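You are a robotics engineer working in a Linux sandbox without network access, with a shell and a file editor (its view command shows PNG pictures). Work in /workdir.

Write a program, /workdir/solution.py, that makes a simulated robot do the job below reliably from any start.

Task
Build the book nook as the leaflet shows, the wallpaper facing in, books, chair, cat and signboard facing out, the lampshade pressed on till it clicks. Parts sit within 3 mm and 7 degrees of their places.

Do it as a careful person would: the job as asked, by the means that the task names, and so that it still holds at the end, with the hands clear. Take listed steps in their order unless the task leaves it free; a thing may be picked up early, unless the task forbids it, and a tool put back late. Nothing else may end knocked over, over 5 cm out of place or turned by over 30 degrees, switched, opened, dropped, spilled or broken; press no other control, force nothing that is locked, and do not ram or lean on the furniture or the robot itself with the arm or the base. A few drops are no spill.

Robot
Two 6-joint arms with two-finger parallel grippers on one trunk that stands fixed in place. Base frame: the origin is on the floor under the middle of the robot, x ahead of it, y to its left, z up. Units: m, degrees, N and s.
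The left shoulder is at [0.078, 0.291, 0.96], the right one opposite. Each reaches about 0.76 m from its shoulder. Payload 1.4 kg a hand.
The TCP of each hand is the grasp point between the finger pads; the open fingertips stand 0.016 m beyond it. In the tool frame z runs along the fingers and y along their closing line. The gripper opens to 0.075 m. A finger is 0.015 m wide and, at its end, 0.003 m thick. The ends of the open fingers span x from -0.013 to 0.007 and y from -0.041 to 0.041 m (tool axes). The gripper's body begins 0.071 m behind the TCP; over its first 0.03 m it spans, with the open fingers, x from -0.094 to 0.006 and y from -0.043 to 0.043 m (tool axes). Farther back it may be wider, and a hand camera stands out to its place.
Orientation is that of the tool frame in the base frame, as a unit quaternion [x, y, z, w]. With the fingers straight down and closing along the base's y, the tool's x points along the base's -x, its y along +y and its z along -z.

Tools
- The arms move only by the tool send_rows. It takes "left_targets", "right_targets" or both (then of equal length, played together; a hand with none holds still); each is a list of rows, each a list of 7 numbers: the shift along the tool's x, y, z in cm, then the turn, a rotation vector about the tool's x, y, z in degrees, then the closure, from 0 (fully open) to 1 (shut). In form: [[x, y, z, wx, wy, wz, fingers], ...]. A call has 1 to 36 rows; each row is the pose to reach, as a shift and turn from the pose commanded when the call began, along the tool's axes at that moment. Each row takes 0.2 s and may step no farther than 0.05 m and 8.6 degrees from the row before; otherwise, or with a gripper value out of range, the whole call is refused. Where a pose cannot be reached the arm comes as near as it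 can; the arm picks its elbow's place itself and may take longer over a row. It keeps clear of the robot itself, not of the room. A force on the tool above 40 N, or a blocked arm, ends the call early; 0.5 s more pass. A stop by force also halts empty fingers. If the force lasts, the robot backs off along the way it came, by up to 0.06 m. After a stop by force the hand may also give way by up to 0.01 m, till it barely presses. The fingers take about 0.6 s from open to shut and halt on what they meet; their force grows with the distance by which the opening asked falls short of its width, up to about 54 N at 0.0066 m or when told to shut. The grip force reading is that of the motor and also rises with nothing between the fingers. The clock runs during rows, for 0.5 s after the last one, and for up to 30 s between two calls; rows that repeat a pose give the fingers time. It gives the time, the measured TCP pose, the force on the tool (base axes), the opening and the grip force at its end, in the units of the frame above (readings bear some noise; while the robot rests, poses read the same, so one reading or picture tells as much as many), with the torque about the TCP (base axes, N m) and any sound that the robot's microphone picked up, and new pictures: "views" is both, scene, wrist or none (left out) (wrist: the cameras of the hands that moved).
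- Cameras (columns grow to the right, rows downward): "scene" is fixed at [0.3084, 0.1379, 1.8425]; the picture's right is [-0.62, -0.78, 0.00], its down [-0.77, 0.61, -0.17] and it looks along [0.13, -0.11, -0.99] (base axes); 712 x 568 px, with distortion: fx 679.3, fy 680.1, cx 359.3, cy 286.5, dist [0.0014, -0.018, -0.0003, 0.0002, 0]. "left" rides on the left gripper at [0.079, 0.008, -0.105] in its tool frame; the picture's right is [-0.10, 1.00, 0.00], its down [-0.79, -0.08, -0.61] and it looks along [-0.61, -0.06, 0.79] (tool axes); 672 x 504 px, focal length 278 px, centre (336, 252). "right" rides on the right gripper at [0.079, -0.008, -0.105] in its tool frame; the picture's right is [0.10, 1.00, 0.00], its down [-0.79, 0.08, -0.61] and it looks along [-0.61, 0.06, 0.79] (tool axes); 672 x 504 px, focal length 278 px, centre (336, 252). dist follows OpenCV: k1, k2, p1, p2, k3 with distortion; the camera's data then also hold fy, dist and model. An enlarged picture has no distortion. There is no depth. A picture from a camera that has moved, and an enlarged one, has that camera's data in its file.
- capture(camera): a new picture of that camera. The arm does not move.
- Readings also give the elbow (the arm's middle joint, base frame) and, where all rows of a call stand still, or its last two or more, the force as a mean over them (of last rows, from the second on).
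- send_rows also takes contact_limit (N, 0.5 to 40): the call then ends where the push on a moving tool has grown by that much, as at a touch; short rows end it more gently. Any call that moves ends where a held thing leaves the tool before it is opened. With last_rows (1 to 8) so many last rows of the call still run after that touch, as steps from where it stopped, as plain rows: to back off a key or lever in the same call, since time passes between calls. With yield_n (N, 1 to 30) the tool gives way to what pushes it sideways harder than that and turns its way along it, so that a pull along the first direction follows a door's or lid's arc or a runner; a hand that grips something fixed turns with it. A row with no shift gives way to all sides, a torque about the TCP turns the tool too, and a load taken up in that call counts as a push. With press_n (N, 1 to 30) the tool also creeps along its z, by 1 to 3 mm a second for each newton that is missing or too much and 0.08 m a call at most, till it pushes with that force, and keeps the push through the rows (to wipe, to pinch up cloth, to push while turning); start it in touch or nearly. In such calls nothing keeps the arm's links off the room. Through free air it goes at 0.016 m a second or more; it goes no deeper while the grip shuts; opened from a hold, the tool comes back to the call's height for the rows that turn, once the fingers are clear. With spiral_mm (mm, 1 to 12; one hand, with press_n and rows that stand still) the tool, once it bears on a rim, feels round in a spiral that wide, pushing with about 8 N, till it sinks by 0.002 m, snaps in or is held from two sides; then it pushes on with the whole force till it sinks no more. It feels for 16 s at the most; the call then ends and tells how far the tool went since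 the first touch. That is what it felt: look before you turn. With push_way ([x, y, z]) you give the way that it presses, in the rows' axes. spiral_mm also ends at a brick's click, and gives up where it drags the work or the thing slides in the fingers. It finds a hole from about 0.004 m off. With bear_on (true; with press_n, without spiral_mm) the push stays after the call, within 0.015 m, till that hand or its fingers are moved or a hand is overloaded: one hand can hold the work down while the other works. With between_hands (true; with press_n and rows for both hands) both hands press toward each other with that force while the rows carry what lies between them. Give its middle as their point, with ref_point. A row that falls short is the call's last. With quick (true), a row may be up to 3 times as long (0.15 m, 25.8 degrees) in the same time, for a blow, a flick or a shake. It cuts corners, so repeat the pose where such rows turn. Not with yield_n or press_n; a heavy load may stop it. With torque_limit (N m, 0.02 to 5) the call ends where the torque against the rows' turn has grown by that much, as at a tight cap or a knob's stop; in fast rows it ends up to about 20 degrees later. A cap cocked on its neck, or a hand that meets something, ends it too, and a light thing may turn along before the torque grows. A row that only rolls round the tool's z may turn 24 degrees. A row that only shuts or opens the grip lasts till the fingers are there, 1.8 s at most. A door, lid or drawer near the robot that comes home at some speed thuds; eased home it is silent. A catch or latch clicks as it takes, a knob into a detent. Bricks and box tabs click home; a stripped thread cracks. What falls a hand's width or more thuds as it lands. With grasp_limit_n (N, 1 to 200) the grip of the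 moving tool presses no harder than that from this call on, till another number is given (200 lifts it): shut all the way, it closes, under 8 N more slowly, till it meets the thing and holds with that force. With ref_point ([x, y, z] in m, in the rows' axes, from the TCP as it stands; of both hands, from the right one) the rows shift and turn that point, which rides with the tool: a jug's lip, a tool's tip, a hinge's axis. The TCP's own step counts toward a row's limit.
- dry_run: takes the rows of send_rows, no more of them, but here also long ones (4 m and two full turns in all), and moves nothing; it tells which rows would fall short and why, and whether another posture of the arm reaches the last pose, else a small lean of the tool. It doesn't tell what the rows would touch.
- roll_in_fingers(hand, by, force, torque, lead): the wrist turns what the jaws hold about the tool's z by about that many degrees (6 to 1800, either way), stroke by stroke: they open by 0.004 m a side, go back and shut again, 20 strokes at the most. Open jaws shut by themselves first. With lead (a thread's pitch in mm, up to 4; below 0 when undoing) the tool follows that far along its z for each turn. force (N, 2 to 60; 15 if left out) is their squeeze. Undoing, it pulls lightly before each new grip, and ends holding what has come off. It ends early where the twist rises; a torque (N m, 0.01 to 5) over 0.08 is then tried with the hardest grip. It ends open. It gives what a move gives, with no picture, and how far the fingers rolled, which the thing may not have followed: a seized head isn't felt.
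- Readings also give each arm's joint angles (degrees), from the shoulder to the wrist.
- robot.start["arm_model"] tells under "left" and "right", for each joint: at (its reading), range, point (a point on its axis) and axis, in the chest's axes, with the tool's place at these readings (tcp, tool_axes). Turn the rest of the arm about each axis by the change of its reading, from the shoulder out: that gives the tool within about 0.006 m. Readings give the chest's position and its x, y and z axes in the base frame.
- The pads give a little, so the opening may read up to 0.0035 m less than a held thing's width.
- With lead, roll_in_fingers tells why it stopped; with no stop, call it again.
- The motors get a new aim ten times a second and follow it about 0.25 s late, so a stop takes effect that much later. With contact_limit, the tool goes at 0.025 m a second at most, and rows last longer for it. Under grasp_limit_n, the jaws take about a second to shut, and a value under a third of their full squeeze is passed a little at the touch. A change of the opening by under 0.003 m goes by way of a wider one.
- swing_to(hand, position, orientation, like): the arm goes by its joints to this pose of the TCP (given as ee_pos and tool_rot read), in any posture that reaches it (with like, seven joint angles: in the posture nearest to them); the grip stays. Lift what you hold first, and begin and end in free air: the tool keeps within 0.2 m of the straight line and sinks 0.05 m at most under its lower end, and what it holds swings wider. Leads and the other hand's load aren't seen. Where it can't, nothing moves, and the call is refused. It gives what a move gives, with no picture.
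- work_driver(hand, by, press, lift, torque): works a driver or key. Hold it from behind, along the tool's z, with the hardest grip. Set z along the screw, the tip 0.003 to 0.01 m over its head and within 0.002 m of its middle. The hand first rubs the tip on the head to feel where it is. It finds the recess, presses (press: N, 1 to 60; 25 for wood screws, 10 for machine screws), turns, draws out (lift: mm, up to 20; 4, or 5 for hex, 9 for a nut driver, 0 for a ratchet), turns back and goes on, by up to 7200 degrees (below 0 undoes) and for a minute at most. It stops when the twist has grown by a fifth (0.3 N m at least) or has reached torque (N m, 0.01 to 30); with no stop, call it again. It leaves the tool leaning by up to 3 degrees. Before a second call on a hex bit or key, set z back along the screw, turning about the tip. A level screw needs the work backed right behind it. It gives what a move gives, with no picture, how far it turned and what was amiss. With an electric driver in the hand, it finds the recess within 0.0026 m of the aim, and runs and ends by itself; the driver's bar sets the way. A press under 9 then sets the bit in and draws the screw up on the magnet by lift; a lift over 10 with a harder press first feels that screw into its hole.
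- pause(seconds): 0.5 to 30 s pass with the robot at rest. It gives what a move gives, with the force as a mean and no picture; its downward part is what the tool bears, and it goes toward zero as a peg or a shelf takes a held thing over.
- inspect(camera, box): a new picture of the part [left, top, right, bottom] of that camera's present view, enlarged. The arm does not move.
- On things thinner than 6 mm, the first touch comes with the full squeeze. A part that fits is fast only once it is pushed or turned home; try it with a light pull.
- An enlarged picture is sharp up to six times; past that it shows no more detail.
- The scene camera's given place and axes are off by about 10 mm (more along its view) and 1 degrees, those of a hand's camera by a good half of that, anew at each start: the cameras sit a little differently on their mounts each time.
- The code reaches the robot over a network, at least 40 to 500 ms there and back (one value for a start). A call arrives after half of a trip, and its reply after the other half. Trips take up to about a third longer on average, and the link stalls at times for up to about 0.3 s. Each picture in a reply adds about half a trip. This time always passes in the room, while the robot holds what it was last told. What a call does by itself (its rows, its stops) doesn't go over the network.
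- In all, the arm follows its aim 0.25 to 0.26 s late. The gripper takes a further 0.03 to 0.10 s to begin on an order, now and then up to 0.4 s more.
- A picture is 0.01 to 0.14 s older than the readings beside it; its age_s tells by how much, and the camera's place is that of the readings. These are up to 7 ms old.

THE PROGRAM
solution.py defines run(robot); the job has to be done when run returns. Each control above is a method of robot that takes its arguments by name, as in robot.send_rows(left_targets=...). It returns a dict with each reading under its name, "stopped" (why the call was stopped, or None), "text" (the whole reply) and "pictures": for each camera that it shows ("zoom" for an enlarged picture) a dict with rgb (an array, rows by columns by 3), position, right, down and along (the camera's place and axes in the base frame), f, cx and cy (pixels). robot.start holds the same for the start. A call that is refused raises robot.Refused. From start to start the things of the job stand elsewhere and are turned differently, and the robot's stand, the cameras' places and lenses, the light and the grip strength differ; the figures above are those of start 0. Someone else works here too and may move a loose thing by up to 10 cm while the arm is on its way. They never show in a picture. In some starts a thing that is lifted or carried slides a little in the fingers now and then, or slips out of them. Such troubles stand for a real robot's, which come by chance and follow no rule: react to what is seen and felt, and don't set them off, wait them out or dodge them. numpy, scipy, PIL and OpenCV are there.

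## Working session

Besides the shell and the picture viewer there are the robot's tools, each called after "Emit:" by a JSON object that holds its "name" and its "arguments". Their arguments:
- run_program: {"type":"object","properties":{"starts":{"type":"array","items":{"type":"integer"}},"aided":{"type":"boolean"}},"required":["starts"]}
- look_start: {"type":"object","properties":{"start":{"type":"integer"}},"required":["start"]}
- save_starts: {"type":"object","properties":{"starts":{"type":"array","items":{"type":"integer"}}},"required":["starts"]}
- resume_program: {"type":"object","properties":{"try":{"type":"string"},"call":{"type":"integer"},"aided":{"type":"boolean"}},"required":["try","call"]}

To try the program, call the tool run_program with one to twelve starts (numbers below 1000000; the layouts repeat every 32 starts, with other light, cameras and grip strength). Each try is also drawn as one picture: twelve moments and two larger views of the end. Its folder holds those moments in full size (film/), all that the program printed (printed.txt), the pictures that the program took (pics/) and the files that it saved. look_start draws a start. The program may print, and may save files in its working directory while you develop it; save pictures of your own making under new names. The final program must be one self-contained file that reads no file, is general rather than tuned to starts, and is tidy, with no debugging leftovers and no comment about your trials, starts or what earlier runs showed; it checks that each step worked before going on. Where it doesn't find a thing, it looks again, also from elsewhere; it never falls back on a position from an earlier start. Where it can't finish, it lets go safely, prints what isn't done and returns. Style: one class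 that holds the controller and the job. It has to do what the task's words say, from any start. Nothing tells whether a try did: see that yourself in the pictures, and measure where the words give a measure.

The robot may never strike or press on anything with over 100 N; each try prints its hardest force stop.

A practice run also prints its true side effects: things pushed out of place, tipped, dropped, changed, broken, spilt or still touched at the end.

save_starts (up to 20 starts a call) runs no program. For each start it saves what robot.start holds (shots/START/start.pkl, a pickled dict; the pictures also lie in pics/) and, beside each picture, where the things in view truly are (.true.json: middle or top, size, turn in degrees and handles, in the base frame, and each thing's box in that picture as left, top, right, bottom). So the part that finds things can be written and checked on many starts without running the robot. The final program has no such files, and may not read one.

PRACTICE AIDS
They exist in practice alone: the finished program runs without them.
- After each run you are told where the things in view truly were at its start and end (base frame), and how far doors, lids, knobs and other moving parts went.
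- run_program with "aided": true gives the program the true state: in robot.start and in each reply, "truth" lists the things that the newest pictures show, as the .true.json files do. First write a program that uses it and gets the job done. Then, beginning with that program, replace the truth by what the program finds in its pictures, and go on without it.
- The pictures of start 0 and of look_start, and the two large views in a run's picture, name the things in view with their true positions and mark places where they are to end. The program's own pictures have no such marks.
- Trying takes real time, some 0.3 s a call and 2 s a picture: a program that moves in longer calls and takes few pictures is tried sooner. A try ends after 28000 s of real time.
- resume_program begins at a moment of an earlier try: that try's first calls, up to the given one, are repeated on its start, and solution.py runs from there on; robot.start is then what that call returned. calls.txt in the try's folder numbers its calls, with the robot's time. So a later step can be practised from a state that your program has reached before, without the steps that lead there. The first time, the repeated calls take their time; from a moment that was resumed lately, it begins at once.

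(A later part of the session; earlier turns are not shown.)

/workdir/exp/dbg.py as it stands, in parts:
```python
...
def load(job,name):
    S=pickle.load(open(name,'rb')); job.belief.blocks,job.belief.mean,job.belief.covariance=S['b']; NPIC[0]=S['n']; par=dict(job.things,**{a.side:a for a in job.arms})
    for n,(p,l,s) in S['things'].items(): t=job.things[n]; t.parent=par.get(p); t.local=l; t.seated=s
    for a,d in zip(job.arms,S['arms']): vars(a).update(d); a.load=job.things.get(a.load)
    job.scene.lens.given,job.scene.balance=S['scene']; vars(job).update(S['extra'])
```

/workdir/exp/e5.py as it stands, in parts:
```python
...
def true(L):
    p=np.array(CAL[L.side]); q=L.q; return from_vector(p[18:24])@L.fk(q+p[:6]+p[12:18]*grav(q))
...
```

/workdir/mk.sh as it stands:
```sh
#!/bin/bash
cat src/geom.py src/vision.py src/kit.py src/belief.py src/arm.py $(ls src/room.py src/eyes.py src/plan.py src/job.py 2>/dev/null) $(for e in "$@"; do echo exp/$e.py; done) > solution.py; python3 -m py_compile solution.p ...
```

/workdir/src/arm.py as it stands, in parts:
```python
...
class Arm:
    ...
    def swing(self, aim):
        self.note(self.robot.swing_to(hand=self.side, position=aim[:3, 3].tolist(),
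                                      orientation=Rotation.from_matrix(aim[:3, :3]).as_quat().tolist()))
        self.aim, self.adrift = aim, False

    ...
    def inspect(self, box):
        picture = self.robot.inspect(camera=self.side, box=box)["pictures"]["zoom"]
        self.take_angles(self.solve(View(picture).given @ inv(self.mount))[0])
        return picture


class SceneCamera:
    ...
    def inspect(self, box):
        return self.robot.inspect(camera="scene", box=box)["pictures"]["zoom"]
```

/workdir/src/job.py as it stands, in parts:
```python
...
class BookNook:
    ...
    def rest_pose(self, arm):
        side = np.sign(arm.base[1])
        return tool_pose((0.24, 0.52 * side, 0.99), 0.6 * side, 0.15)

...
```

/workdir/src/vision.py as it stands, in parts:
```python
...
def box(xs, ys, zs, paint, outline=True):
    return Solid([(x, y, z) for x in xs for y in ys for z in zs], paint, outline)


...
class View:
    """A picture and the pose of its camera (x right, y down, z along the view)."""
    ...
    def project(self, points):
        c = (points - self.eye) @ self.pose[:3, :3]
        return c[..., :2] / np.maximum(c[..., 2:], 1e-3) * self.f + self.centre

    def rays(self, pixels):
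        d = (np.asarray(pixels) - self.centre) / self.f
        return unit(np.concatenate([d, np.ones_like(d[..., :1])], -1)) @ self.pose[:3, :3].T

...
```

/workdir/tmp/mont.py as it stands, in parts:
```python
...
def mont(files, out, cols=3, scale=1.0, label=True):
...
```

View /workdir/runs/011_start5/film.png

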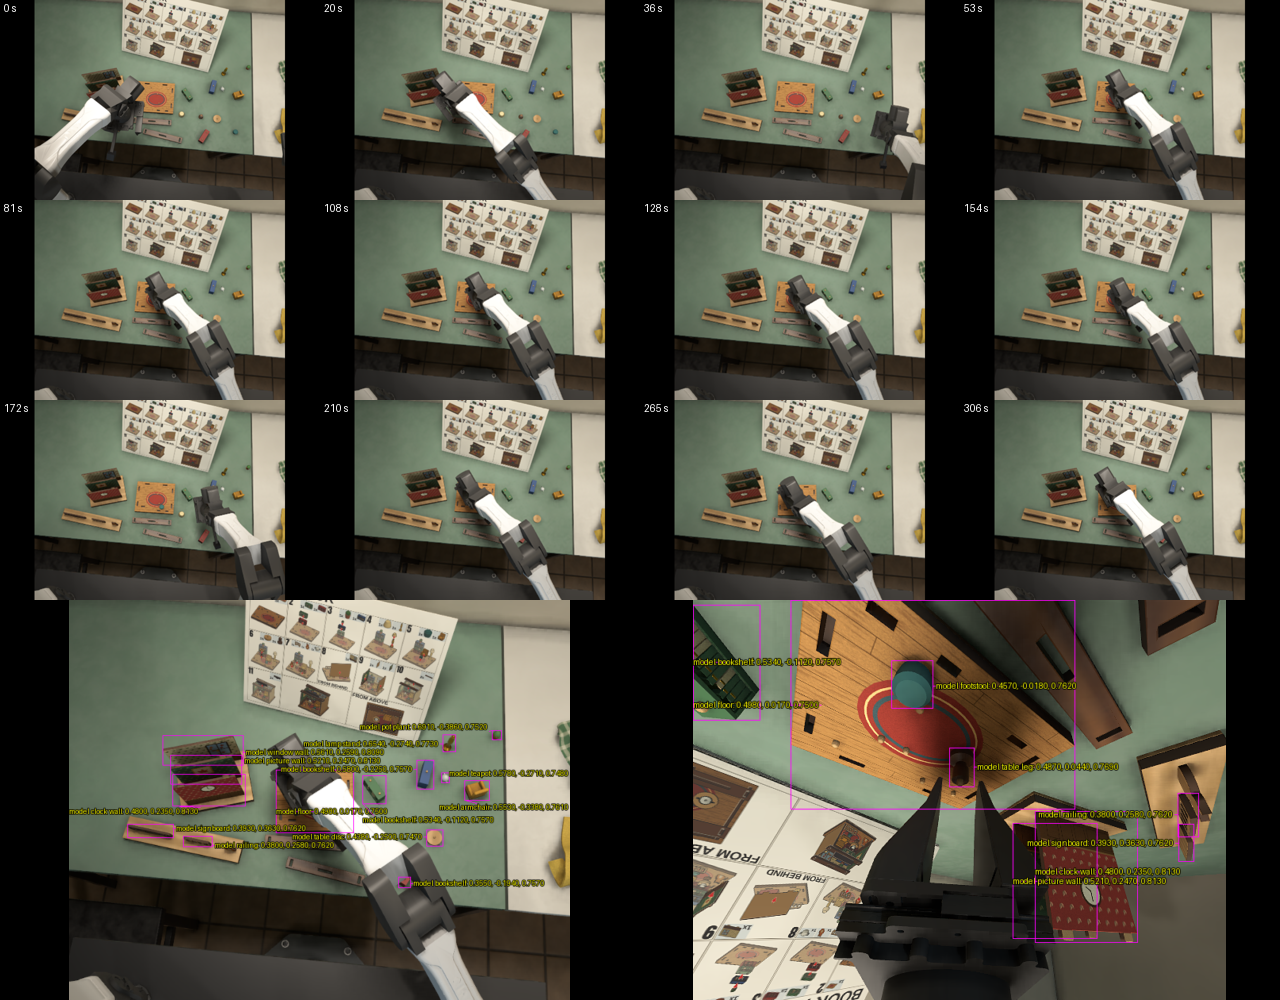

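```bash
cd /workdir/runs/011_start5; python3 ../../tmp/mont.py 3 0.8 p008.jpg p011.jpg p012.jpg p013.jpg p014.jpg p015.jpg p018.jpg p027.jpg p028.jpg; cat ../../tmp/mont.py; ls -la ../../tmp/a.png tmp/a.png
```

```text
import sys, cv2, numpy as np
def mont(files, out, cols=3, scale=1.0, label=True):
    ims=[]
    for f in files:
        im=cv2.imread(f) if isinstance(f,str) else f
        if scale!=1: im=cv2.resize(im,None,fx=scale,fy=scale,interpolation=cv2.INTER_AREA)
        im=im.copy()
        if label and isinstance(f,str): cv2.putText(im,f.split('/')[-1][:-4],(5,16),0,0.5,(0,255,255),1)
        ims.append(im)
    h=max(i.shape[0] for i in ims); w=max(i.shape[1] for i in ims)
    cols=min(cols,len(ims)); rows=-(-len(ims)//cols)
    o=np.zeros((rows*h,cols*w,3),np.uint8)
    for k,i in enumerate(ims): o[k//cols*h:k//cols*h+i.shape[0],k%cols*w:k%cols*w+i.shape[1]]=i
    cv2.imwrite(out,o)
if __name__=='__main__':
    mont(sys.argv[3:],'/workdir/tmp/a.png',int(sys.argv[1]),float(sys.argv[2]))
-rw-r--r-- 1 agent agent 2336388 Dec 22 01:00 ../../tmp/a.pngls: cannot access 'tmp/a.png': No such file or directory
```

View /workdir/tmp/a.png

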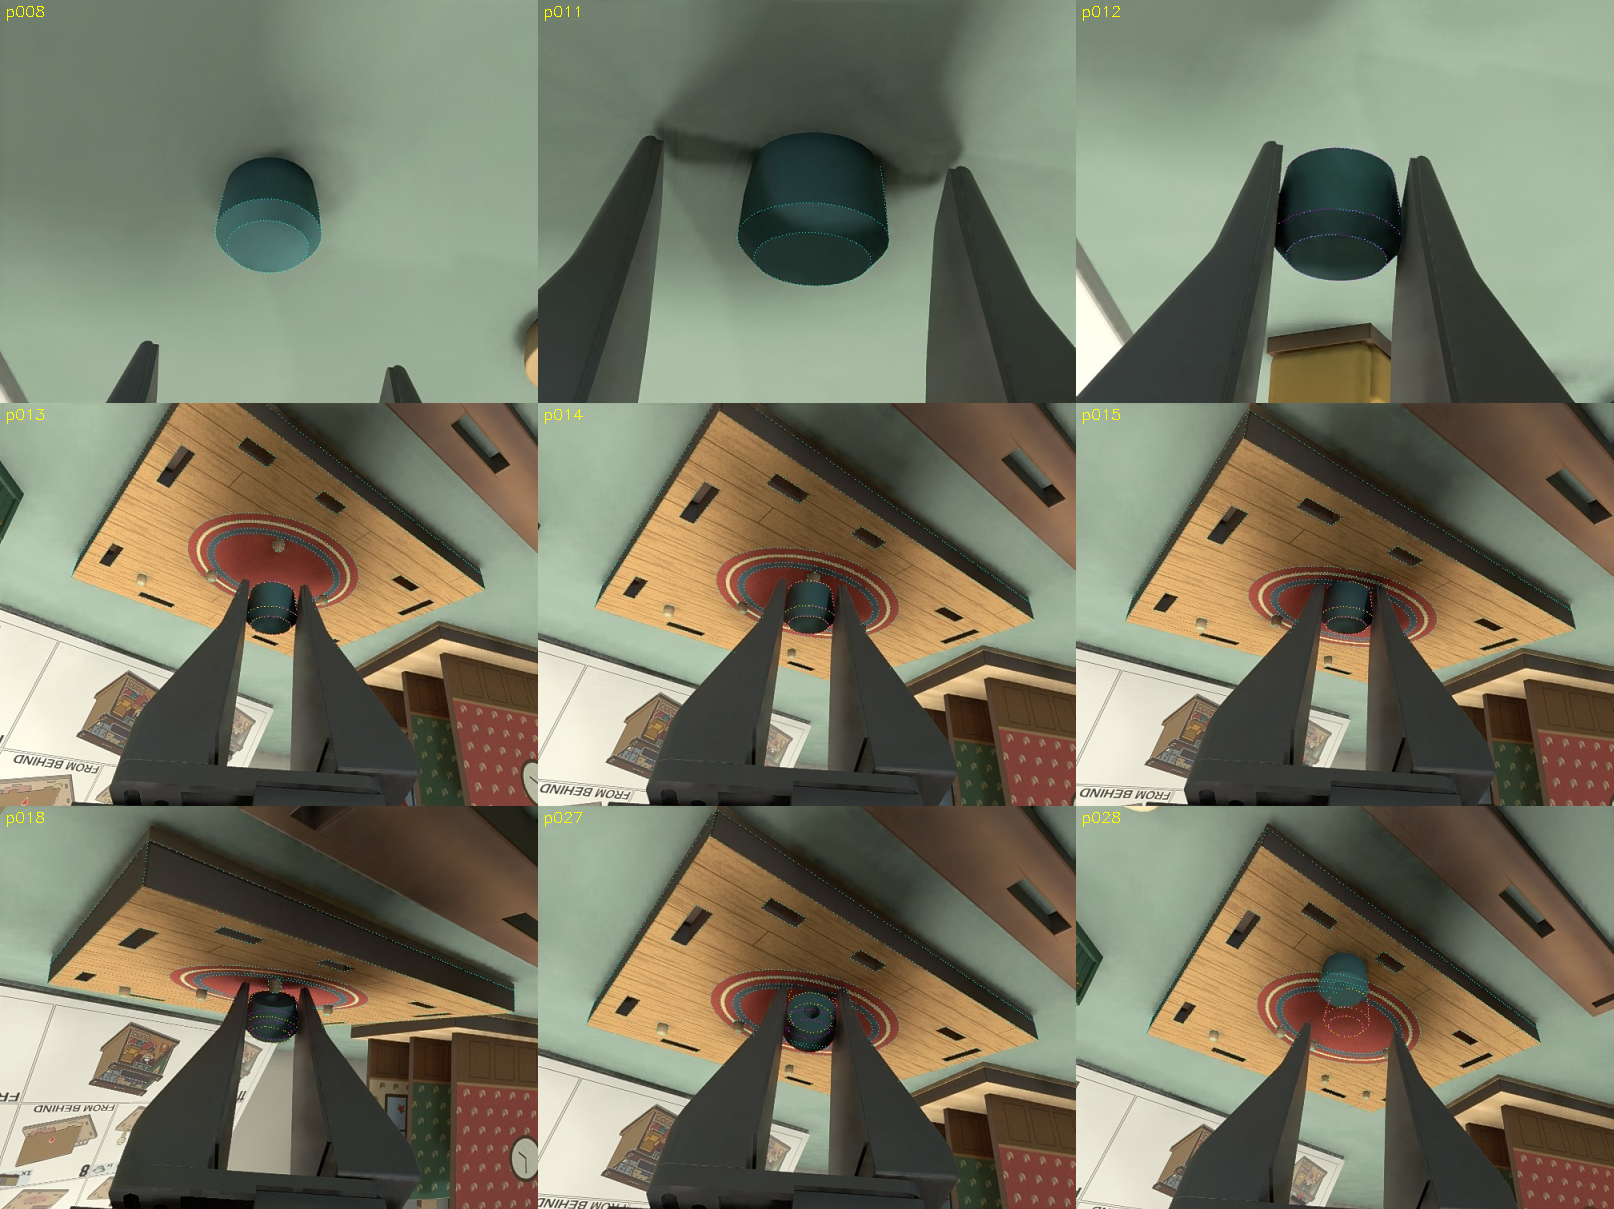

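```bash
cd /workdir; cat tmp/new.py; cat > exp/e8.py <<'E'
def run(robot):
    job=BookNook(robot)
    for arm in job.arms: arm.swing(job.rest_pose(arm))
    r=robot.capture(camera='scene'); full=r['pictures']['scene']; h,w=full['rgb'].shape[:2]
    D=dict(full=full,truth=r.get('truth'),start={k:v for k,v in robot.start.items()},reply={k:v for k,v in job.arms[1].reply.items()},tiles=[])
    D['whole']=robot.inspect(camera='scene',box=[0,0,w,h])['pictures']['zoom']
    for j in range(4):
        for i in range(4):
            b=[i*w//4,j*h//4,(i+1)*w//4,(j+1)*h//4]
            r=robot.inspect(camera='scene',box=b); D['tiles'].append((b,r['pictures']['zoom'],r.get('truth')))
    pickle.dump(D,open('D.pkl','wb'))
E
./mk.sh dbg e8; python3 -c "
import json
d=json.load(open('shots/5/pics/000_scene.true.json'))
print(str(d)[:900])"
```

```text
import sys,pickle,time,glob,json
for f in ['geom','vision','kit','belief','arm']: exec(compile(open(f'/workdir/src/{f}.py').read(),f'/workdir/src/{f}.py','exec'))
sys.path.insert(0,'/workdir/tmp'); from mont import mont
np.set_printoptions(precision=2,suppress=True,linewidth=170)
class Fake:
    def __init__(s,n): s.start=pickle.load(open(f'/workdir/shots/{n}/start.pkl','rb'))
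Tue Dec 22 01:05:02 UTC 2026
{'time_s': 0.0, 'things': [{'name': 'model floor', 'centre': [0.51, 0.029, 0.75], 'size': [0.17, 0.14, 0.02], 'yaw': -89.0, 'tilt': 0, 'foot_top_z': [0.74, 0.759], 'box': [286, 230, 399, 325]}, {'name': 'model bookshelf', 'centre': [0.355, -0.194, 0.757], 'size': [0.056, 0.02, 0.034], 'yaw': 151.0, 'tilt': 0, 'foot_top_z': [0.74, 0.774], 'box': [464, 367, 499, 408]}, {'name': 'model bookshelf', 'centre': [0.534, -0.112, 0.757], 'size': [0.056, 0.02, 0.034], 'yaw': -142.0, 'tilt': 0, 'foot_top_z': [0.74, 0.774], 'box': [417, 249, 450, 289]}, {'name': 'model bookshelf', 'centre': [0.58, -0.225, 0.757], 'size': [0.056, 0.02, 0.034], 'yaw': -11.0, 'tilt': 0, 'foot_top_z': [0.74, 0.774], 'box': [494, 227, 518, 268]}, {'name': 'model armchair', 'centre': [0.553, -0.338, 0.761], 'size': [0.038, 0.032, 0.042], 'yaw': 113.0, 'tilt': 0, 'foot_top_z': [0.74, 0.782], 'box': [562, 256, 597, 284]}, {'
```

Emit:
{"name": "run_program", "arguments": {"starts": [32,33,34,35,36,37,38,39,40,41,42,43], "aided": true}}

```text
start 32: the program ran to its end; ended at 18 s after 20 calls; force stops 0; side effects: none; picture: runs/012_start32/film.png
truly, at the start (base frame, m): model floor middle [0.563, 0.114, 0.75], turned -87.0 degrees; model bookshelf middle [0.689, 0.014, 0.757], turned -61.0 degrees; model bookshelf middle [0.419, -0.047, 0.757], turned 50.0 degrees; model bookshelf middle [0.504, -0.09, 0.757], turned -81.0 degrees; model armchair middle [0.451, -0.179, 0.761], turned -162.0 degrees; model pot plant middle [0.481, -0.012, 0.752], turned -46.0 degrees; model lamp stand middle [0.516, -0.154, 0.773], turned 97.0 degrees; model footstool middle [0.652, -0.2, 0.747], turned 1.0 degrees; model table leg middle [0.45, -0.233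, 0.754], turned 36.0 degrees; model table disc middle [0.579, -0.053, 0.747], turned -41.0 degrees; model teapot middle [0.668, 0.104, 0.748], turned 168.0 degrees; model window wall middle [0.616, 0.302, 0.809], turned -102.0 degrees; model picture wall middle [0.575, 0.311, 0.813], turned -102.0 degrees; model clock wall middle [0.534, 0.319, 0.813], turned -102.0 degrees; model signboard middle [0.417, 0.447, 0.762], turned -84.0 degrees; model railing middle [0.428, 0.342, 0.762], turned -84.0 degrees
truly, at the end (base frame, m): model floor middle [0.563, 0.114, 0.75], turned -87.0 degrees; model bookshelf middle [0.689, 0.014, 0.757], turned -61.0 degrees; model bookshelf middle [0.419, -0.047, 0.757], turned 50.0 degrees; model bookshelf middle [0.504, -0.09, 0.757], turned -81.0 degrees; model armchair middle [0.451, -0.179, 0.761], turned -162.0 degrees; model pot plant middle [0.481, -0.012, 0.752], turned -46.0 degrees; model lamp stand middle [0.516, -0.154, 0.773], turned 97.0 degrees; model footstool middle [0.652, -0.2, 0.747], turned 1.0 degrees; model table leg middle [0.45, -0.233, 0.754], turned 36.0 degrees; model table disc middle [0.579, -0.053, 0.747], turned -41.0 degrees; model teapot middle [0.668, 0.104, 0.748], turned 168.0 degrees; model window wall middle [0.616, 0.302, 0.809], turned -102.0 degrees; model picture wall middle [0.575, 0.311, 0.813], turned -102.0 degrees; model clock wall middle [0.534, 0.319, 0.813], turned -102.0 degrees; model signboard middle [0.417, 0.447, 0.762], turned -84.0 degrees; model railing middle [0.428, 0.342, 0.762], turned -84.0 degrees

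start 33: the program ran to its end; ended at 6 s after 20 calls; force stops 0; side effects: none; picture: runs/012_start33/film.png
truly, at the start (base frame, m): model floor middle [0.587, -0.024, 0.75], turned -175.0 degrees; model bookshelf middle [0.547, -0.266, 0.757], turned 98.0 degrees; model bookshelf middle [0.644, -0.391, 0.757], turned -79.0 degrees; model bookshelf middle [0.425, -0.265, 0.757], turned 107.0 degrees; model armchair middle [0.542, -0.163, 0.761], turned 114.0 degrees; model pot plant middle [0.559, -0.369, 0.752], turned 11.0 degrees; model lamp stand middle [0.443, -0.183, 0.773], turned -131.0 degrees; model footstool middle [0.391, -0.207, 0.747], turned -74.0 degrees; model table leg middle [0.427, -0.412, 0.754], turned -176.0 degrees; model table disc middle [0.42, -0.359, 0.747], turned -32.0 degrees; model teapot middle [0.49, -0.347, 0.748], turned -160.0 degrees; model window wall middle [0.659, 0.217, 0.809], turned -92.0 degrees; model picture wall middle [0.617, 0.218, 0.813], turned -92.0 degrees; model clock wall middle [0.575, 0.22, 0.813], turned -92.0 degrees; model signboard middle [0.452, 0.286, 0.762], turned -80.0 degrees; model railing middle [0.471, 0.182, 0.762], turned -80.0 degrees
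truly, at the end (base frame, m): model floor middle [0.587, -0.024, 0.75], turned -175.0 degrees; model bookshelf middle [0.547, -0.266, 0.757], turned 98.0 degrees; model bookshelf middle [0.644, -0.391, 0.757], turned -79.0 degrees; model bookshelf middle [0.425, -0.265, 0.757], turned 107.0 degrees; model armchair middle [0.542, -0.163, 0.761], turned 114.0 degrees; model pot plant middle [0.559, -0.369, 0.752], turned 11.0 degrees; model lamp stand middle [0.443, -0.183, 0.773], turned -131.0 degrees; model footstool middle [0.391, -0.207, 0.747], turned -74.0 degrees; model table leg middle [0.427, -0.412, 0.754], turned -176.0 degrees; model table disc middle [0.42, -0.359, 0.747], turned -32.0 degrees; model teapot middle [0.49, -0.347, 0.748], turned -160.0 degrees; model window wall middle [0.659, 0.217, 0.809], turned -92.0 degrees; model picture wall middle [0.617, 0.218, 0.813], turned -92.0 degrees; model clock wall middle [0.575, 0.22, 0.813], turned -92.0 degrees; model signboard middle [0.452, 0.286, 0.762], turned -80.0 degrees; model railing middle [0.471, 0.182, 0.762], turned -80.0 degrees

start 34: the program ran to its end; ended at 8 s after 20 calls; force stops 0; side effects: none; picture: runs/012_start34/film.png
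truly, at the start (base frame, m): model floor middle [0.553, 0.094, 0.75], turned -90.0 degrees; model bookshelf middle [0.43, -0.129, 0.757], turned 89.0 degrees; model bookshelf middle [0.708, -0.309, 0.757], turned -84.0 degrees; model bookshelf middle [0.462, -0.246, 0.757], turned 7.0 degrees; model armchair middle [0.408, -0.308, 0.761], turned 158.0 degrees; model pot plant middle [0.385, -0.176, 0.752], turned -89.0 degrees; model lamp stand middle [0.373, -0.134, 0.773], turned 154.0 degrees; model footstool middle [0.445, -0.196, 0.747], turned 56.0 degrees; model table leg middle [0.566, -0.057, 0.754], turned 15.0 degrees; model table disc middle [0.68, -0.038, 0.747], turned -155.0 degrees; model teapot middle [0.57, -0.109, 0.748], turned 130.0 degrees; model window wall middle [0.661, 0.318, 0.809], turned -71.0 degrees; model picture wall middle [0.622, 0.305, 0.813], turned -71.0 degrees; model clock wall middle [0.582, 0.292, 0.813], turned -71.0 degrees; model signboard middle [0.49, 0.449, 0.762], turned -92.0 degrees; model railing middle [0.487, 0.343, 0.762], turned -92.0 degrees
truly, at the end (base frame, m): model floor middle [0.553, 0.094, 0.75], turned -90.0 degrees; model bookshelf middle [0.43, -0.129, 0.757], turned 89.0 degrees; model bookshelf middle [0.708, -0.309, 0.757], turned -84.0 degrees; model bookshelf middle [0.462, -0.246, 0.757], turned 7.0 degrees; model armchair middle [0.408, -0.308, 0.761], turned 158.0 degrees; model pot plant middle [0.385, -0.176, 0.752], turned -89.0 degrees; model lamp stand middle [0.373, -0.134, 0.773], turned 154.0 degrees; model footstool middle [0.445, -0.196, 0.747], turned 56.0 degrees; model table leg middle [0.566, -0.057, 0.754], turned 15.0 degrees; model table disc middle [0.68, -0.038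, 0.747], turned -155.0 degrees; model teapot middle [0.57, -0.109, 0.748], turned 130.0 degrees; model window wall middle [0.661, 0.318, 0.809], turned -71.0 degrees; model picture wall middle [0.622, 0.305, 0.813], turned -71.0 degrees; model clock wall middle [0.582, 0.292, 0.813], turned -71.0 degrees; model signboard middle [0.49, 0.449, 0.762], turned -92.0 degrees; model railing middle [0.487, 0.343, 0.762], turned -92.0 degrees

start 35: the program ran to its end; ended at 6 s after 20 calls; force stops 0; side effects: none; picture: runs/012_start35/film.png
truly, at the start (base frame, m): model floor middle [0.477, 0.1, 0.75], turned -179.0 degrees; model bookshelf middle [0.474, -0.067, 0.757], turned -17.0 degrees; model bookshelf middle [0.416, -0.155, 0.757], turned -95.0 degrees; model bookshelf middle [0.308, -0.284, 0.757], turned 78.0 degrees; model armchair middle [0.341, -0.161, 0.761], turned -56.0 degrees; model pot plant middle [0.566, -0.046, 0.752], turned -138.0 degrees; model lamp stand middle [0.27, -0.102, 0.773], turned 2.0 degrees; model footstool middle [0.389, -0.094, 0.747], turned -132.0 degrees; model table leg middle [0.542, -0.11, 0.754], turned -16.0 degrees; model table disc middle [0.505, -0.304, 0.747], turned -46.0 degrees; model teapot middle [0.608, 0.017, 0.748], turned 125.0 degrees; model window wall middle [0.518, 0.323, 0.809], turned -78.0 degrees; model picture wall middle [0.477, 0.314, 0.813], turned -78.0 degrees; model clock wall middle [0.436, 0.306, 0.813], turned -78.0 degrees; model signboard middle [0.332, 0.373, 0.762], turned -91.0 degrees; model railing middle [0.33, 0.267, 0.762], turned -91.0 degrees
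truly, at the end (base frame, m): model floor middle [0.477, 0.1, 0.75], turned -179.0 degrees; model bookshelf middle [0.474, -0.067, 0.757], turned -17.0 degrees; model bookshelf middle [0.416, -0.155, 0.757], turned -95.0 degrees; model bookshelf middle [0.308, -0.284, 0.757], turned 78.0 degrees; model armchair middle [0.341, -0.161, 0.761], turned -56.0 degrees; model pot plant middle [0.566, -0.046, 0.752], turned -138.0 degrees; model lamp stand middle [0.27, -0.102, 0.773], turned 2.0 degrees; model footstool middle [0.389, -0.094, 0.747], turned -132.0 degrees; model table leg middle [0.542, -0.11, 0.754], turned -16.0 degrees; model table disc middle [0.505, -0.304, 0.747], turned -46.0 degrees; model teapot middle [0.608, 0.017, 0.748], turned 125.0 degrees; model window wall middle [0.518, 0.323, 0.809], turned -78.0 degrees; model picture wall middle [0.477, 0.314, 0.813], turned -78.0 degrees; model clock wall middle [0.436, 0.306, 0.813], turned -78.0 degrees; model signboard middle [0.332, 0.373, 0.762], turned -91.0 degrees; model railing middle [0.33, 0.267, 0.762], turned -91.0 degrees

start 36: the program ran to its end; ended at 7 s after 20 calls; force stops 0; side effects: none; picture: runs/012_start36/film.png
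truly, at the start (base frame, m): model floor middle [0.509, 0.075, 0.75], turned 109.0 degrees; model bookshelf middle [0.435, -0.165, 0.757], turned -148.0 degrees; model bookshelf middle [0.288, -0.178, 0.757], turned 178.0 degrees; model bookshelf middle [0.481, -0.264, 0.757], turned -134.0 degrees; model armchair middle [0.396, -0.293, 0.761], turned 157.0 degrees; model pot plant middle [0.383, -0.093, 0.752], turned 161.0 degrees; model lamp stand middle [0.339, -0.115, 0.773], turned -132.0 degrees; model footstool middle [0.346, -0.18, 0.747], turned -49.0 degrees; model table leg middle [0.551, -0.135, 0.754], turned -72.0 degrees; model table disc middle [0.549, -0.255, 0.747], turned 58.0 degrees; model teapot middle [0.473, -0.075, 0.748], turned 120.0 degrees; model window wall middle [0.544, 0.304, 0.809], turned -74.0 degrees; model picture wall middle [0.504, 0.293, 0.813], turned -74.0 degrees; model clock wall middle [0.464, 0.281, 0.813], turned -74.0 degrees; model signboard middle [0.37, 0.4, 0.762], turned -94.0 degrees; model railing middle [0.363, 0.295, 0.762], turned -94.0 degrees
truly, at the end (base frame, m): model floor middle [0.509, 0.075, 0.75], turned 109.0 degrees; model bookshelf middle [0.435, -0.165, 0.757], turned -148.0 degrees; model bookshelf middle [0.288, -0.178, 0.757], turned 178.0 degrees; model bookshelf middle [0.481, -0.264, 0.757], turned -134.0 degrees; model armchair middle [0.396, -0.293, 0.761], turned 157.0 degrees; model pot plant middle [0.383, -0.093, 0.752], turned 161.0 degrees; model lamp stand middle [0.339, -0.115, 0.773], turned -132.0 degrees; model footstool middle [0.346, -0.18, 0.747], turned -49.0 degrees; model table leg middle [0.551, -0.135, 0.754], turned -72.0 degrees; model table disc middle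 [0.549, -0.255, 0.747], turned 58.0 degrees; model teapot middle [0.473, -0.075, 0.748], turned 120.0 degrees; model window wall middle [0.544, 0.304, 0.809], turned -74.0 degrees; model picture wall middle [0.504, 0.293, 0.813], turned -74.0 degrees; model clock wall middle [0.464, 0.281, 0.813], turned -74.0 degrees; model signboard middle [0.37, 0.4, 0.762], turned -94.0 degrees; model railing middle [0.363, 0.295, 0.762], turned -94.0 degrees

start 37: the program ran to its end; ended at 6 s after 20 calls; force stops 0; side effects: none; picture: runs/012_start37/film.png
truly, at the start (base frame, m): model floor middle [0.51, 0.029, 0.75], turned -89.0 degrees; model bookshelf middle [0.355, -0.194, 0.757], turned 151.0 degrees; model bookshelf middle [0.534, -0.112, 0.757], turned -142.0 degrees; model bookshelf middle [0.58, -0.225, 0.757], turned -11.0 degrees; model armchair middle [0.553, -0.338, 0.761], turned 113.0 degrees; model pot plant middle [0.691, -0.386, 0.752], turned -141.0 degrees; model lamp stand middle [0.654, -0.274, 0.773], turned -98.0 degrees; model footstool middle [0.387, -0.329, 0.747], turned -47.0 degrees; model table leg middle [0.441, -0.179, 0.754], turned -138.0 degrees; model table disc middle [0.438, -0.25, 0.747], turned -177.0 degrees; model teapot middle [0.578, -0.271, 0.748], turned -162.0 degrees; model window wall middle [0.561, 0.259, 0.809], turned -73.0 degrees; model picture wall middle [0.521, 0.247, 0.813], turned -73.0 degrees; model clock wall middle [0.48, 0.235, 0.813], turned -73.0 degrees; model signboard middle [0.393, 0.363, 0.762], turned -97.0 degrees; model railing middle [0.38, 0.258, 0.762], turned -97.0 degrees
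truly, at the end (base frame, m): model floor middle [0.51, 0.029, 0.75], turned -89.0 degrees; model bookshelf middle [0.355, -0.194, 0.757], turned 151.0 degrees; model bookshelf middle [0.534, -0.112, 0.757], turned -142.0 degrees; model bookshelf middle [0.58, -0.225, 0.757], turned -11.0 degrees; model armchair middle [0.553, -0.338, 0.761], turned 113.0 degrees; model pot plant middle [0.691, -0.386, 0.752], turned -141.0 degrees; model lamp stand middle [0.654, -0.274, 0.773], turned -98.0 degrees; model footstool middle [0.387, -0.329, 0.747], turned -47.0 degrees; model table leg middle [0.441, -0.179, 0.754], turned -138.0 degrees; model table disc middle [0.438, -0.25, 0.747], turned -177.0 degrees; model teapot middle [0.578, -0.271, 0.748], turned -162.0 degrees; model window wall middle [0.561, 0.259, 0.809], turned -73.0 degrees; model picture wall middle [0.521, 0.247, 0.813], turned -73.0 degrees; model clock wall middle [0.48, 0.235, 0.813], turned -73.0 degrees; model signboard middle [0.393, 0.363, 0.762], turned -97.0 degrees; model railing middle [0.38, 0.258, 0.762], turned -97.0 degrees

start 38: the program ran to its end; ended at 13 s after 20 calls; force stops 0; side effects: none; picture: runs/012_start38/film.png
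truly, at the start (base frame, m): model floor middle [0.569, 0.15, 0.75], turned -101.0 degrees; model bookshelf middle [0.657, -0.154, 0.757], turned -16.0 degrees; model bookshelf middle [0.676, 0.003, 0.757], turned 145.0 degrees; model bookshelf middle [0.571, -0.003, 0.757], turned 8.0 degrees; model armchair middle [0.527, -0.144, 0.761], turned -106.0 degrees; model pot plant middle [0.693, 0.159, 0.752], turned 43.0 degrees; model lamp stand middle [0.49, 0.005, 0.773], turned -150.0 degrees; model footstool middle [0.384, -0.152, 0.747], turned 35.0 degrees; model table leg middle [0.445, -0.223, 0.754], turned -63.0 degrees; model table disc middle [0.435, 0.002, 0.747], turned 84.0 degrees; model teapot middle [0.469, -0.084, 0.748], turned -158.0 degrees; model window wall middle [0.612, 0.435, 0.809], turned -65.0 degrees; model picture wall middle [0.574, 0.417, 0.813], turned -65.0 degrees; model clock wall middle [0.536, 0.399, 0.813], turned -65.0 degrees; model signboard middle [0.432, 0.516, 0.762], turned -88.0 degrees; model railing middle [0.435, 0.41, 0.762], turned -88.0 degrees
truly, at the end (base frame, m): model floor middle [0.569, 0.15, 0.75], turned -101.0 degrees; model bookshelf middle [0.657, -0.154, 0.757], turned -16.0 degrees; model bookshelf middle [0.676, 0.003, 0.757], turned 145.0 degrees; model bookshelf middle [0.571, -0.003, 0.757], turned 8.0 degrees; model armchair middle [0.527, -0.144, 0.761], turned -106.0 degrees; model pot plant middle [0.693, 0.159, 0.752], turned 43.0 degrees; model lamp stand middle [0.49, 0.005, 0.773], turned -150.0 degrees; model footstool middle [0.384, -0.152, 0.747], turned 35.0 degrees; model table leg middle [0.445, -0.223, 0.754], turned -63.0 degrees; model table disc middle [0.435, 0.002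, 0.747], turned 84.0 degrees; model teapot middle [0.469, -0.084, 0.748], turned -158.0 degrees; model window wall middle [0.612, 0.435, 0.809], turned -65.0 degrees; model picture wall middle [0.574, 0.417, 0.813], turned -65.0 degrees; model clock wall middle [0.536, 0.399, 0.813], turned -65.0 degrees; model signboard middle [0.432, 0.516, 0.762], turned -88.0 degrees; model railing middle [0.435, 0.41, 0.762], turned -88.0 degrees

start 39: the program ran to its end; ended at 7 s after 20 calls; force stops 0; side effects: none; picture: runs/012_start39/film.png
truly, at the start (base frame, m): model floor middle [0.547, 0.035, 0.75], turned -69.0 degrees; model bookshelf middle [0.492, -0.148, 0.757], turned 96.0 degrees; model bookshelf middle [0.493, -0.242, 0.757], turned 62.0 degrees; model bookshelf middle [0.386, -0.113, 0.757], turned -165.0 degrees; model armchair middle [0.563, -0.251, 0.761], turned 133.0 degrees; model pot plant middle [0.432, -0.192, 0.752], turned 86.0 degrees; model lamp stand middle [0.598, -0.141, 0.773], turned -171.0 degrees; model footstool middle [0.343, -0.267, 0.747], turned -14.0 degrees; model table leg middle [0.414, -0.366, 0.754], turned 162.0 degrees; model table disc middle [0.369, -0.192, 0.747], turned 73.0 degrees; model teapot middle [0.45, -0.097, 0.748], turned 111.0 degrees; model window wall middle [0.536, 0.253, 0.809], turned -83.0 degrees; model picture wall middle [0.494, 0.247, 0.813], turned -83.0 degrees; model clock wall middle [0.452, 0.242, 0.813], turned -83.0 degrees; model signboard middle [0.364, 0.372, 0.762], turned -94.0 degrees; model railing middle [0.357, 0.267, 0.762], turned -94.0 degrees
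truly, at the end (base frame, m): model floor middle [0.547, 0.035, 0.75], turned -69.0 degrees; model bookshelf middle [0.492, -0.148, 0.757], turned 96.0 degrees; model bookshelf middle [0.493, -0.242, 0.757], turned 62.0 degrees; model bookshelf middle [0.386, -0.113, 0.757], turned -165.0 degrees; model armchair middle [0.563, -0.251, 0.761], turned 133.0 degrees; model pot plant middle [0.432, -0.192, 0.752], turned 86.0 degrees; model lamp stand middle [0.598, -0.141, 0.773], turned -171.0 degrees; model footstool middle [0.343, -0.267, 0.747], turned -14.0 degrees; model table leg middle [0.414, -0.366, 0.754], turned 162.0 degrees; model table disc middle [0.369, -0.192, 0.747], turned 73.0 degrees; model teapot middle [0.45, -0.097, 0.748], turned 111.0 degrees; model window wall middle [0.536, 0.253, 0.809], turned -83.0 degrees; model picture wall middle [0.494, 0.247, 0.813], turned -83.0 degrees; model clock wall middle [0.452, 0.242, 0.813], turned -83.0 degrees; model signboard middle [0.364, 0.372, 0.762], turned -94.0 degrees; model railing middle [0.357, 0.267, 0.762], turned -94.0 degrees

start 40: the program ran to its end; ended at 6 s after 20 calls; force stops 0; side effects: none; picture: runs/012_start40/film.png
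truly, at the start (base frame, m): model floor middle [0.555, 0.121, 0.75], turned -93.0 degrees; model bookshelf middle [0.64, 0.28, 0.757], turned 77.0 degrees; model bookshelf middle [0.567, -0.052, 0.757], turned -31.0 degrees; model bookshelf middle [0.365, 0.157, 0.757], turned 96.0 degrees; model armchair middle [0.496, -0.055, 0.761], turned 61.0 degrees; model pot plant middle [0.414, -0.085, 0.752], turned 156.0 degrees; model lamp stand middle [0.581, -0.171, 0.773], turned -15.0 degrees; model footstool middle [0.442, -0.175, 0.747], turned 154.0 degrees; model table leg middle [0.744, -0.261, 0.754], turned 85.0 degrees; model table disc middle [0.393, 0.006, 0.747], turned -66.0 degrees; model teapot middle [0.648, -0.032, 0.748], turned 69.0 degrees; model window wall middle [0.579, 0.371, 0.809], turned -88.0 degrees; model picture wall middle [0.537, 0.37, 0.813], turned -88.0 degrees; model clock wall middle [0.496, 0.368, 0.813], turned -88.0 degrees; model signboard middle [0.412, 0.449, 0.762], turned -92.0 degrees; model railing middle [0.408, 0.343, 0.762], turned -92.0 degrees
truly, at the end (base frame, m): model floor middle [0.555, 0.121, 0.75], turned -93.0 degrees; model bookshelf middle [0.64, 0.28, 0.757], turned 77.0 degrees; model bookshelf middle [0.567, -0.052, 0.757], turned -31.0 degrees; model bookshelf middle [0.365, 0.157, 0.757], turned 96.0 degrees; model armchair middle [0.496, -0.055, 0.761], turned 61.0 degrees; model pot plant middle [0.414, -0.085, 0.752], turned 156.0 degrees; model lamp stand middle [0.581, -0.171, 0.773], turned -15.0 degrees; model footstool middle [0.442, -0.175, 0.747], turned 154.0 degrees; model table leg middle [0.744, -0.261, 0.754], turned 85.0 degrees; model table disc middle [0.393, 0.006,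 0.747], turned -66.0 degrees; model teapot middle [0.648, -0.032, 0.748], turned 69.0 degrees; model window wall middle [0.579, 0.371, 0.809], turned -88.0 degrees; model picture wall middle [0.537, 0.37, 0.813], turned -88.0 degrees; model clock wall middle [0.496, 0.368, 0.813], turned -88.0 degrees; model signboard middle [0.412, 0.449, 0.762], turned -92.0 degrees; model railing middle [0.408, 0.343, 0.762], turned -92.0 degrees

start 41: the program ran to its end; ended at 9 s after 20 calls; force stops 0; side effects: none; picture: runs/012_start41/film.png
truly, at the start (base frame, m): model floor middle [0.508, 0.041, 0.75], turned -87.0 degrees; model bookshelf middle [0.378, -0.101, 0.757], turned -174.0 degrees; model bookshelf middle [0.635, 0.22, 0.757], turned -179.0 degrees; model bookshelf middle [0.525, -0.211, 0.757], turned 86.0 degrees; model armchair middle [0.586, -0.111, 0.761], turned -79.0 degrees; model pot plant middle [0.615, -0.059, 0.752], turned 136.0 degrees; model lamp stand middle [0.429, -0.189, 0.773], turned 58.0 degrees; model footstool middle [0.475, -0.314, 0.747], turned -138.0 degrees; model table leg middle [0.354, -0.204, 0.754], turned -30.0 degrees; model table disc middle [0.442, -0.13, 0.747], turned 13.0 degrees; model teapot middle [0.371, -0.059, 0.748], turned 94.0 degrees; model window wall middle [0.53, 0.249, 0.809], turned -89.0 degrees; model picture wall middle [0.488, 0.248, 0.813], turned -89.0 degrees; model clock wall middle [0.446, 0.247, 0.813], turned -89.0 degrees; model signboard middle [0.383, 0.385, 0.762], turned -90.0 degrees; model railing middle [0.383, 0.279, 0.762], turned -90.0 degrees
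truly, at the end (base frame, m): model floor middle [0.508, 0.041, 0.75], turned -87.0 degrees; model bookshelf middle [0.378, -0.101, 0.757], turned -174.0 degrees; model bookshelf middle [0.635, 0.22, 0.757], turned -179.0 degrees; model bookshelf middle [0.525, -0.211, 0.757], turned 86.0 degrees; model armchair middle [0.586, -0.111, 0.761], turned -79.0 degrees; model pot plant middle [0.615, -0.059, 0.752], turned 136.0 degrees; model lamp stand middle [0.429, -0.189, 0.773], turned 58.0 degrees; model footstool middle [0.475, -0.314, 0.747], turned -138.0 degrees; model table leg middle [0.354, -0.204, 0.754], turned -30.0 degrees; model table disc middle [0.442, -0.13, 0.747], turned 13.0 degrees; model teapot middle [0.371, -0.059, 0.748], turned 94.0 degrees; model window wall middle [0.53, 0.249, 0.809], turned -89.0 degrees; model picture wall middle [0.488, 0.248, 0.813], turned -89.0 degrees; model clock wall middle [0.446, 0.247, 0.813], turned -89.0 degrees; model signboard middle [0.383, 0.385, 0.762], turned -90.0 degrees; model railing middle [0.383, 0.279, 0.762], turned -90.0 degrees

start 42: the program ran to its end; ended at 6 s after 20 calls; force stops 0; side effects: none; picture: runs/012_start42/film.png
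truly, at the start (base frame, m): model floor middle [0.51, 0.015, 0.75], turned -90.0 degrees; model bookshelf middle [0.549, -0.331, 0.757], turned 90.0 degrees; model bookshelf middle [0.493, -0.169, 0.757], turned 78.0 degrees; model bookshelf middle [0.381, -0.227, 0.757], turned -120.0 degrees; model armchair middle [0.555, -0.194, 0.761], turned 67.0 degrees; model pot plant middle [0.631, 0.076, 0.752], turned 73.0 degrees; model lamp stand middle [0.485, -0.238, 0.773], turned -55.0 degrees; model footstool middle [0.356, -0.338, 0.747], turned 73.0 degrees; model table leg middle [0.349, -0.143, 0.754], turned -92.0 degrees; model table disc middle [0.493, -0.326, 0.747], turned -77.0 degrees; model teapot middle [0.44, -0.186, 0.748], turned -178.0 degrees; model window wall middle [0.605, 0.235, 0.809], turned -94.0 degrees; model picture wall middle [0.563, 0.238, 0.813], turned -94.0 degrees; model clock wall middle [0.521, 0.241, 0.813], turned -94.0 degrees; model signboard middle [0.418, 0.32, 0.762], turned -80.0 degrees; model railing middle [0.437, 0.216, 0.762], turned -80.0 degrees
truly, at the end (base frame, m): model floor middle [0.51, 0.015, 0.75], turned -90.0 degrees; model bookshelf middle [0.549, -0.331, 0.757], turned 90.0 degrees; model bookshelf middle [0.493, -0.169, 0.757], turned 78.0 degrees; model bookshelf middle [0.381, -0.227, 0.757], turned -120.0 degrees; model armchair middle [0.555, -0.194, 0.761], turned 67.0 degrees; model pot plant middle [0.631, 0.076, 0.752], turned 73.0 degrees; model lamp stand middle [0.485, -0.238, 0.773], turned -55.0 degrees; model footstool middle [0.356, -0.338, 0.747], turned 73.0 degrees; model table leg middle [0.349, -0.143, 0.754], turned -92.0 degrees; model table disc middle [0.493, -0.326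, 0.747], turned -77.0 degrees; model teapot middle [0.44, -0.186, 0.748], turned -178.0 degrees; model window wall middle [0.605, 0.235, 0.809], turned -94.0 degrees; model picture wall middle [0.563, 0.238, 0.813], turned -94.0 degrees; model clock wall middle [0.521, 0.241, 0.813], turned -94.0 degrees; model signboard middle [0.418, 0.32, 0.762], turned -80.0 degrees; model railing middle [0.437, 0.216, 0.762], turned -80.0 degrees

start 43: the program ran to its end; ended at 8 s after 20 calls; force stops 0; side effects: none; picture: runs/012_start43/film.png
truly, at the start (base frame, m): model floor middle [0.553, 0.11, 0.75], turned -91.0 degrees; model bookshelf middle [0.672, 0.285, 0.757], turned 95.0 degrees; model bookshelf middle [0.683, 0.176, 0.757], turned -116.0 degrees; model bookshelf middle [0.519, -0.17, 0.757], turned 102.0 degrees; model armchair middle [0.682, 0.065, 0.761], turned -6.0 degrees; model pot plant middle [0.455, 0.004, 0.752], turned -7.0 degrees; model lamp stand middle [0.592, -0.198, 0.773], turned 28.0 degrees; model footstool middle [0.499, -0.256, 0.747], turned -55.0 degrees; model table leg middle [0.456, -0.096, 0.754], turned -116.0 degrees; model table disc middle [0.431, -0.044, 0.747], turned 89.0 degrees; model teapot middle [0.464, -0.192, 0.748], turned -57.0 degrees; model window wall middle [0.582, 0.301, 0.809], turned -95.0 degrees; model picture wall middle [0.54, 0.305, 0.813], turned -95.0 degrees; model clock wall middle [0.498, 0.309, 0.813], turned -95.0 degrees; model signboard middle [0.393, 0.448, 0.762], turned -89.0 degrees; model railing middle [0.394, 0.342, 0.762], turned -89.0 degrees
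truly, at the end (base frame, m): model floor middle [0.553, 0.11, 0.75], turned -91.0 degrees; model bookshelf middle [0.672, 0.285, 0.757], turned 95.0 degrees; model bookshelf middle [0.683, 0.176, 0.757], turned -116.0 degrees; model bookshelf middle [0.519, -0.17, 0.757], turned 102.0 degrees; model armchair middle [0.682, 0.065, 0.761], turned -6.0 degrees; model pot plant middle [0.455, 0.004, 0.752], turned -7.0 degrees; model lamp stand middle [0.592, -0.198, 0.773], turned 28.0 degrees; model footstool middle [0.499, -0.256, 0.747], turned -55.0 degrees; model table leg middle [0.456, -0.096, 0.754], turned -116.0 degrees; model table disc middle [0.431, -0.044, 0.747], turned 89.0 degrees; model teapot middle [0.464, -0.192, 0.748], turned -57.0 degrees; model window wall middle [0.582, 0.301, 0.809], turned -95.0 degrees; model picture wall middle [0.54, 0.305, 0.813], turned -95.0 degrees; model clock wall middle [0.498, 0.309, 0.813], turned -95.0 degrees; model signboard middle [0.393, 0.448, 0.762], turned -89.0 degrees; model railing middle [0.394, 0.342, 0.762], turned -89.0 degrees
```

```bash
cd /workdir; cat >> tmp/new.py <<'E'
class Scene:
    """offline robot with scene zooms from tiles"""
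    def __init__(s,n):
        s.D=D=pickle.load(open(f'/workdir/runs/012_start{n}/D.pkl','rb')); s.start=D['start']; s.truth=D['start']['truth']; s.calls=0
        W=D['whole']; h,w=W['rgb'].shape[:2]; s.big=np.zeros((4*h,4*w,3),np.uint8); base=View(W)
        for b,p,_ in D['tiles']:
            v=View(p); xs,ys=np.meshgrid(np.arange(4*b[0],4*b[2]),np.arange(4*b[1],4*b[3]))
            px=v.project(base.eye+base.rays(np.stack([(xs+.5)/4-.5,(ys+.5)/4-.5],-1))).astype(np.float32)
            s.big[ys,xs]=cv2.remap(p['rgb'],px[...,0],px[...,1],cv2.INTER_LINEAR,borderMode=cv2.BORDER_REPLICATE)
    def inspect(s,camera,box):
        s.calls+=1; W=dict(s.D['whole']); h,w=W['rgb'].shape[:2]; k=w/(box[2]-box[0])
        if k>1.01:
            M=np.array([[4/k,0,4*box[0]+2/k-.5],[0,4/k,4*box[1]+2/k-.5]]); src=s.big if k>3 else cv2.GaussianBlur(s.big,(0,0),1.6/k)
            W.update(rgb=cv2.warpAffine(src,M,(w,h),flags=cv2.INTER_CUBIC|cv2.WARP_INVERSE_MAP,borderMode=cv2.BORDER_REPLICATE),f=W['f']*k,cx=(W['cx']-box[0])*k,cy=(W['cy']-box[1])*k)
            if 'fy' in W: W['fy']*=k
        return {'pictures':{'zoom':W}}
E
cat > tmp/t1.py <<'E'
exec(open('/workdir/tmp/new.py').read())
ims=[]
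for n in range(32,44):
    s=Scene(n); W=s.D['whole']; v=View(W)
    if n==32: print({k:x for k,x in W.items() if k!='rgb'},{k:x for k,x in s.D['tiles'][1][1].items() if k!='rgb'},{k:x for k,x in s.D['full'].items() if k!='rgb'})
    xs,ys=np.meshgrid(np.arange(1.05,.2,-.0024),np.arange(.68,-.6,-.0024),indexing='ij')
    px=v.project(np.stack([xs,ys,0*xs+.74],-1)).astype(np.float32)
    im=cv2.remap(W['rgb'],px[...,0],px[...,1],cv2.INTER_LINEAR)[:,:,::-1].copy()
    for x in (.4,.6,.8):
        for y in (-.4,-.2,0,.2,.4): cv2.circle(im,(int((.68-y)/.0024),int((1.05-x)/.0024)),1,(0,0,255),-1)
    cv2.putText(im,str(n),(5,16),0,.5,(0,255,255),1); ims.append(im)
mont(ims,'/workdir/tmp/a.png',3)
E
python3 tmp/t1.py
```

```text
{'position': array([0.33, 0.09, 1.79]), 'right': array([-0.19, -0.98,  0.  ]), 'down': array([-0.97,  0.19, -0.18]), 'along': array([ 0.18, -0.03, -0.98]), 'f': 654.5, 'cx': 359.4, 'cy': 287.7, 'age_s': 0.034} {'position': array([0.33, 0.09, 1.79]), 'right': array([-0.19, -0.98,  0.  ]), 'down': array([-0.97,  0.19, -0.18]), 'along': array([ 0.18, -0.03, -0.98]), 'f': 2625.3, 'cx': 725.0, 'cy': 1145.6, 'age_s': 0.037} {'position': array([0.33, 0.09, 1.79]), 'right': array([-0.19, -0.98,  0.  ]), 'down': array([-0.97,  0.19, -0.18]), 'along': array([ 0.18, -0.03, -0.98]), 'f': 657.0, 'cx': 359.3, 'cy': 286.5, 'fy': 657.8, 'dist': array([ 0.  , -0.02, -0.  ,  0.  ,  0.  ]), 'model': 'radial', 'age_s': 0.027}
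```

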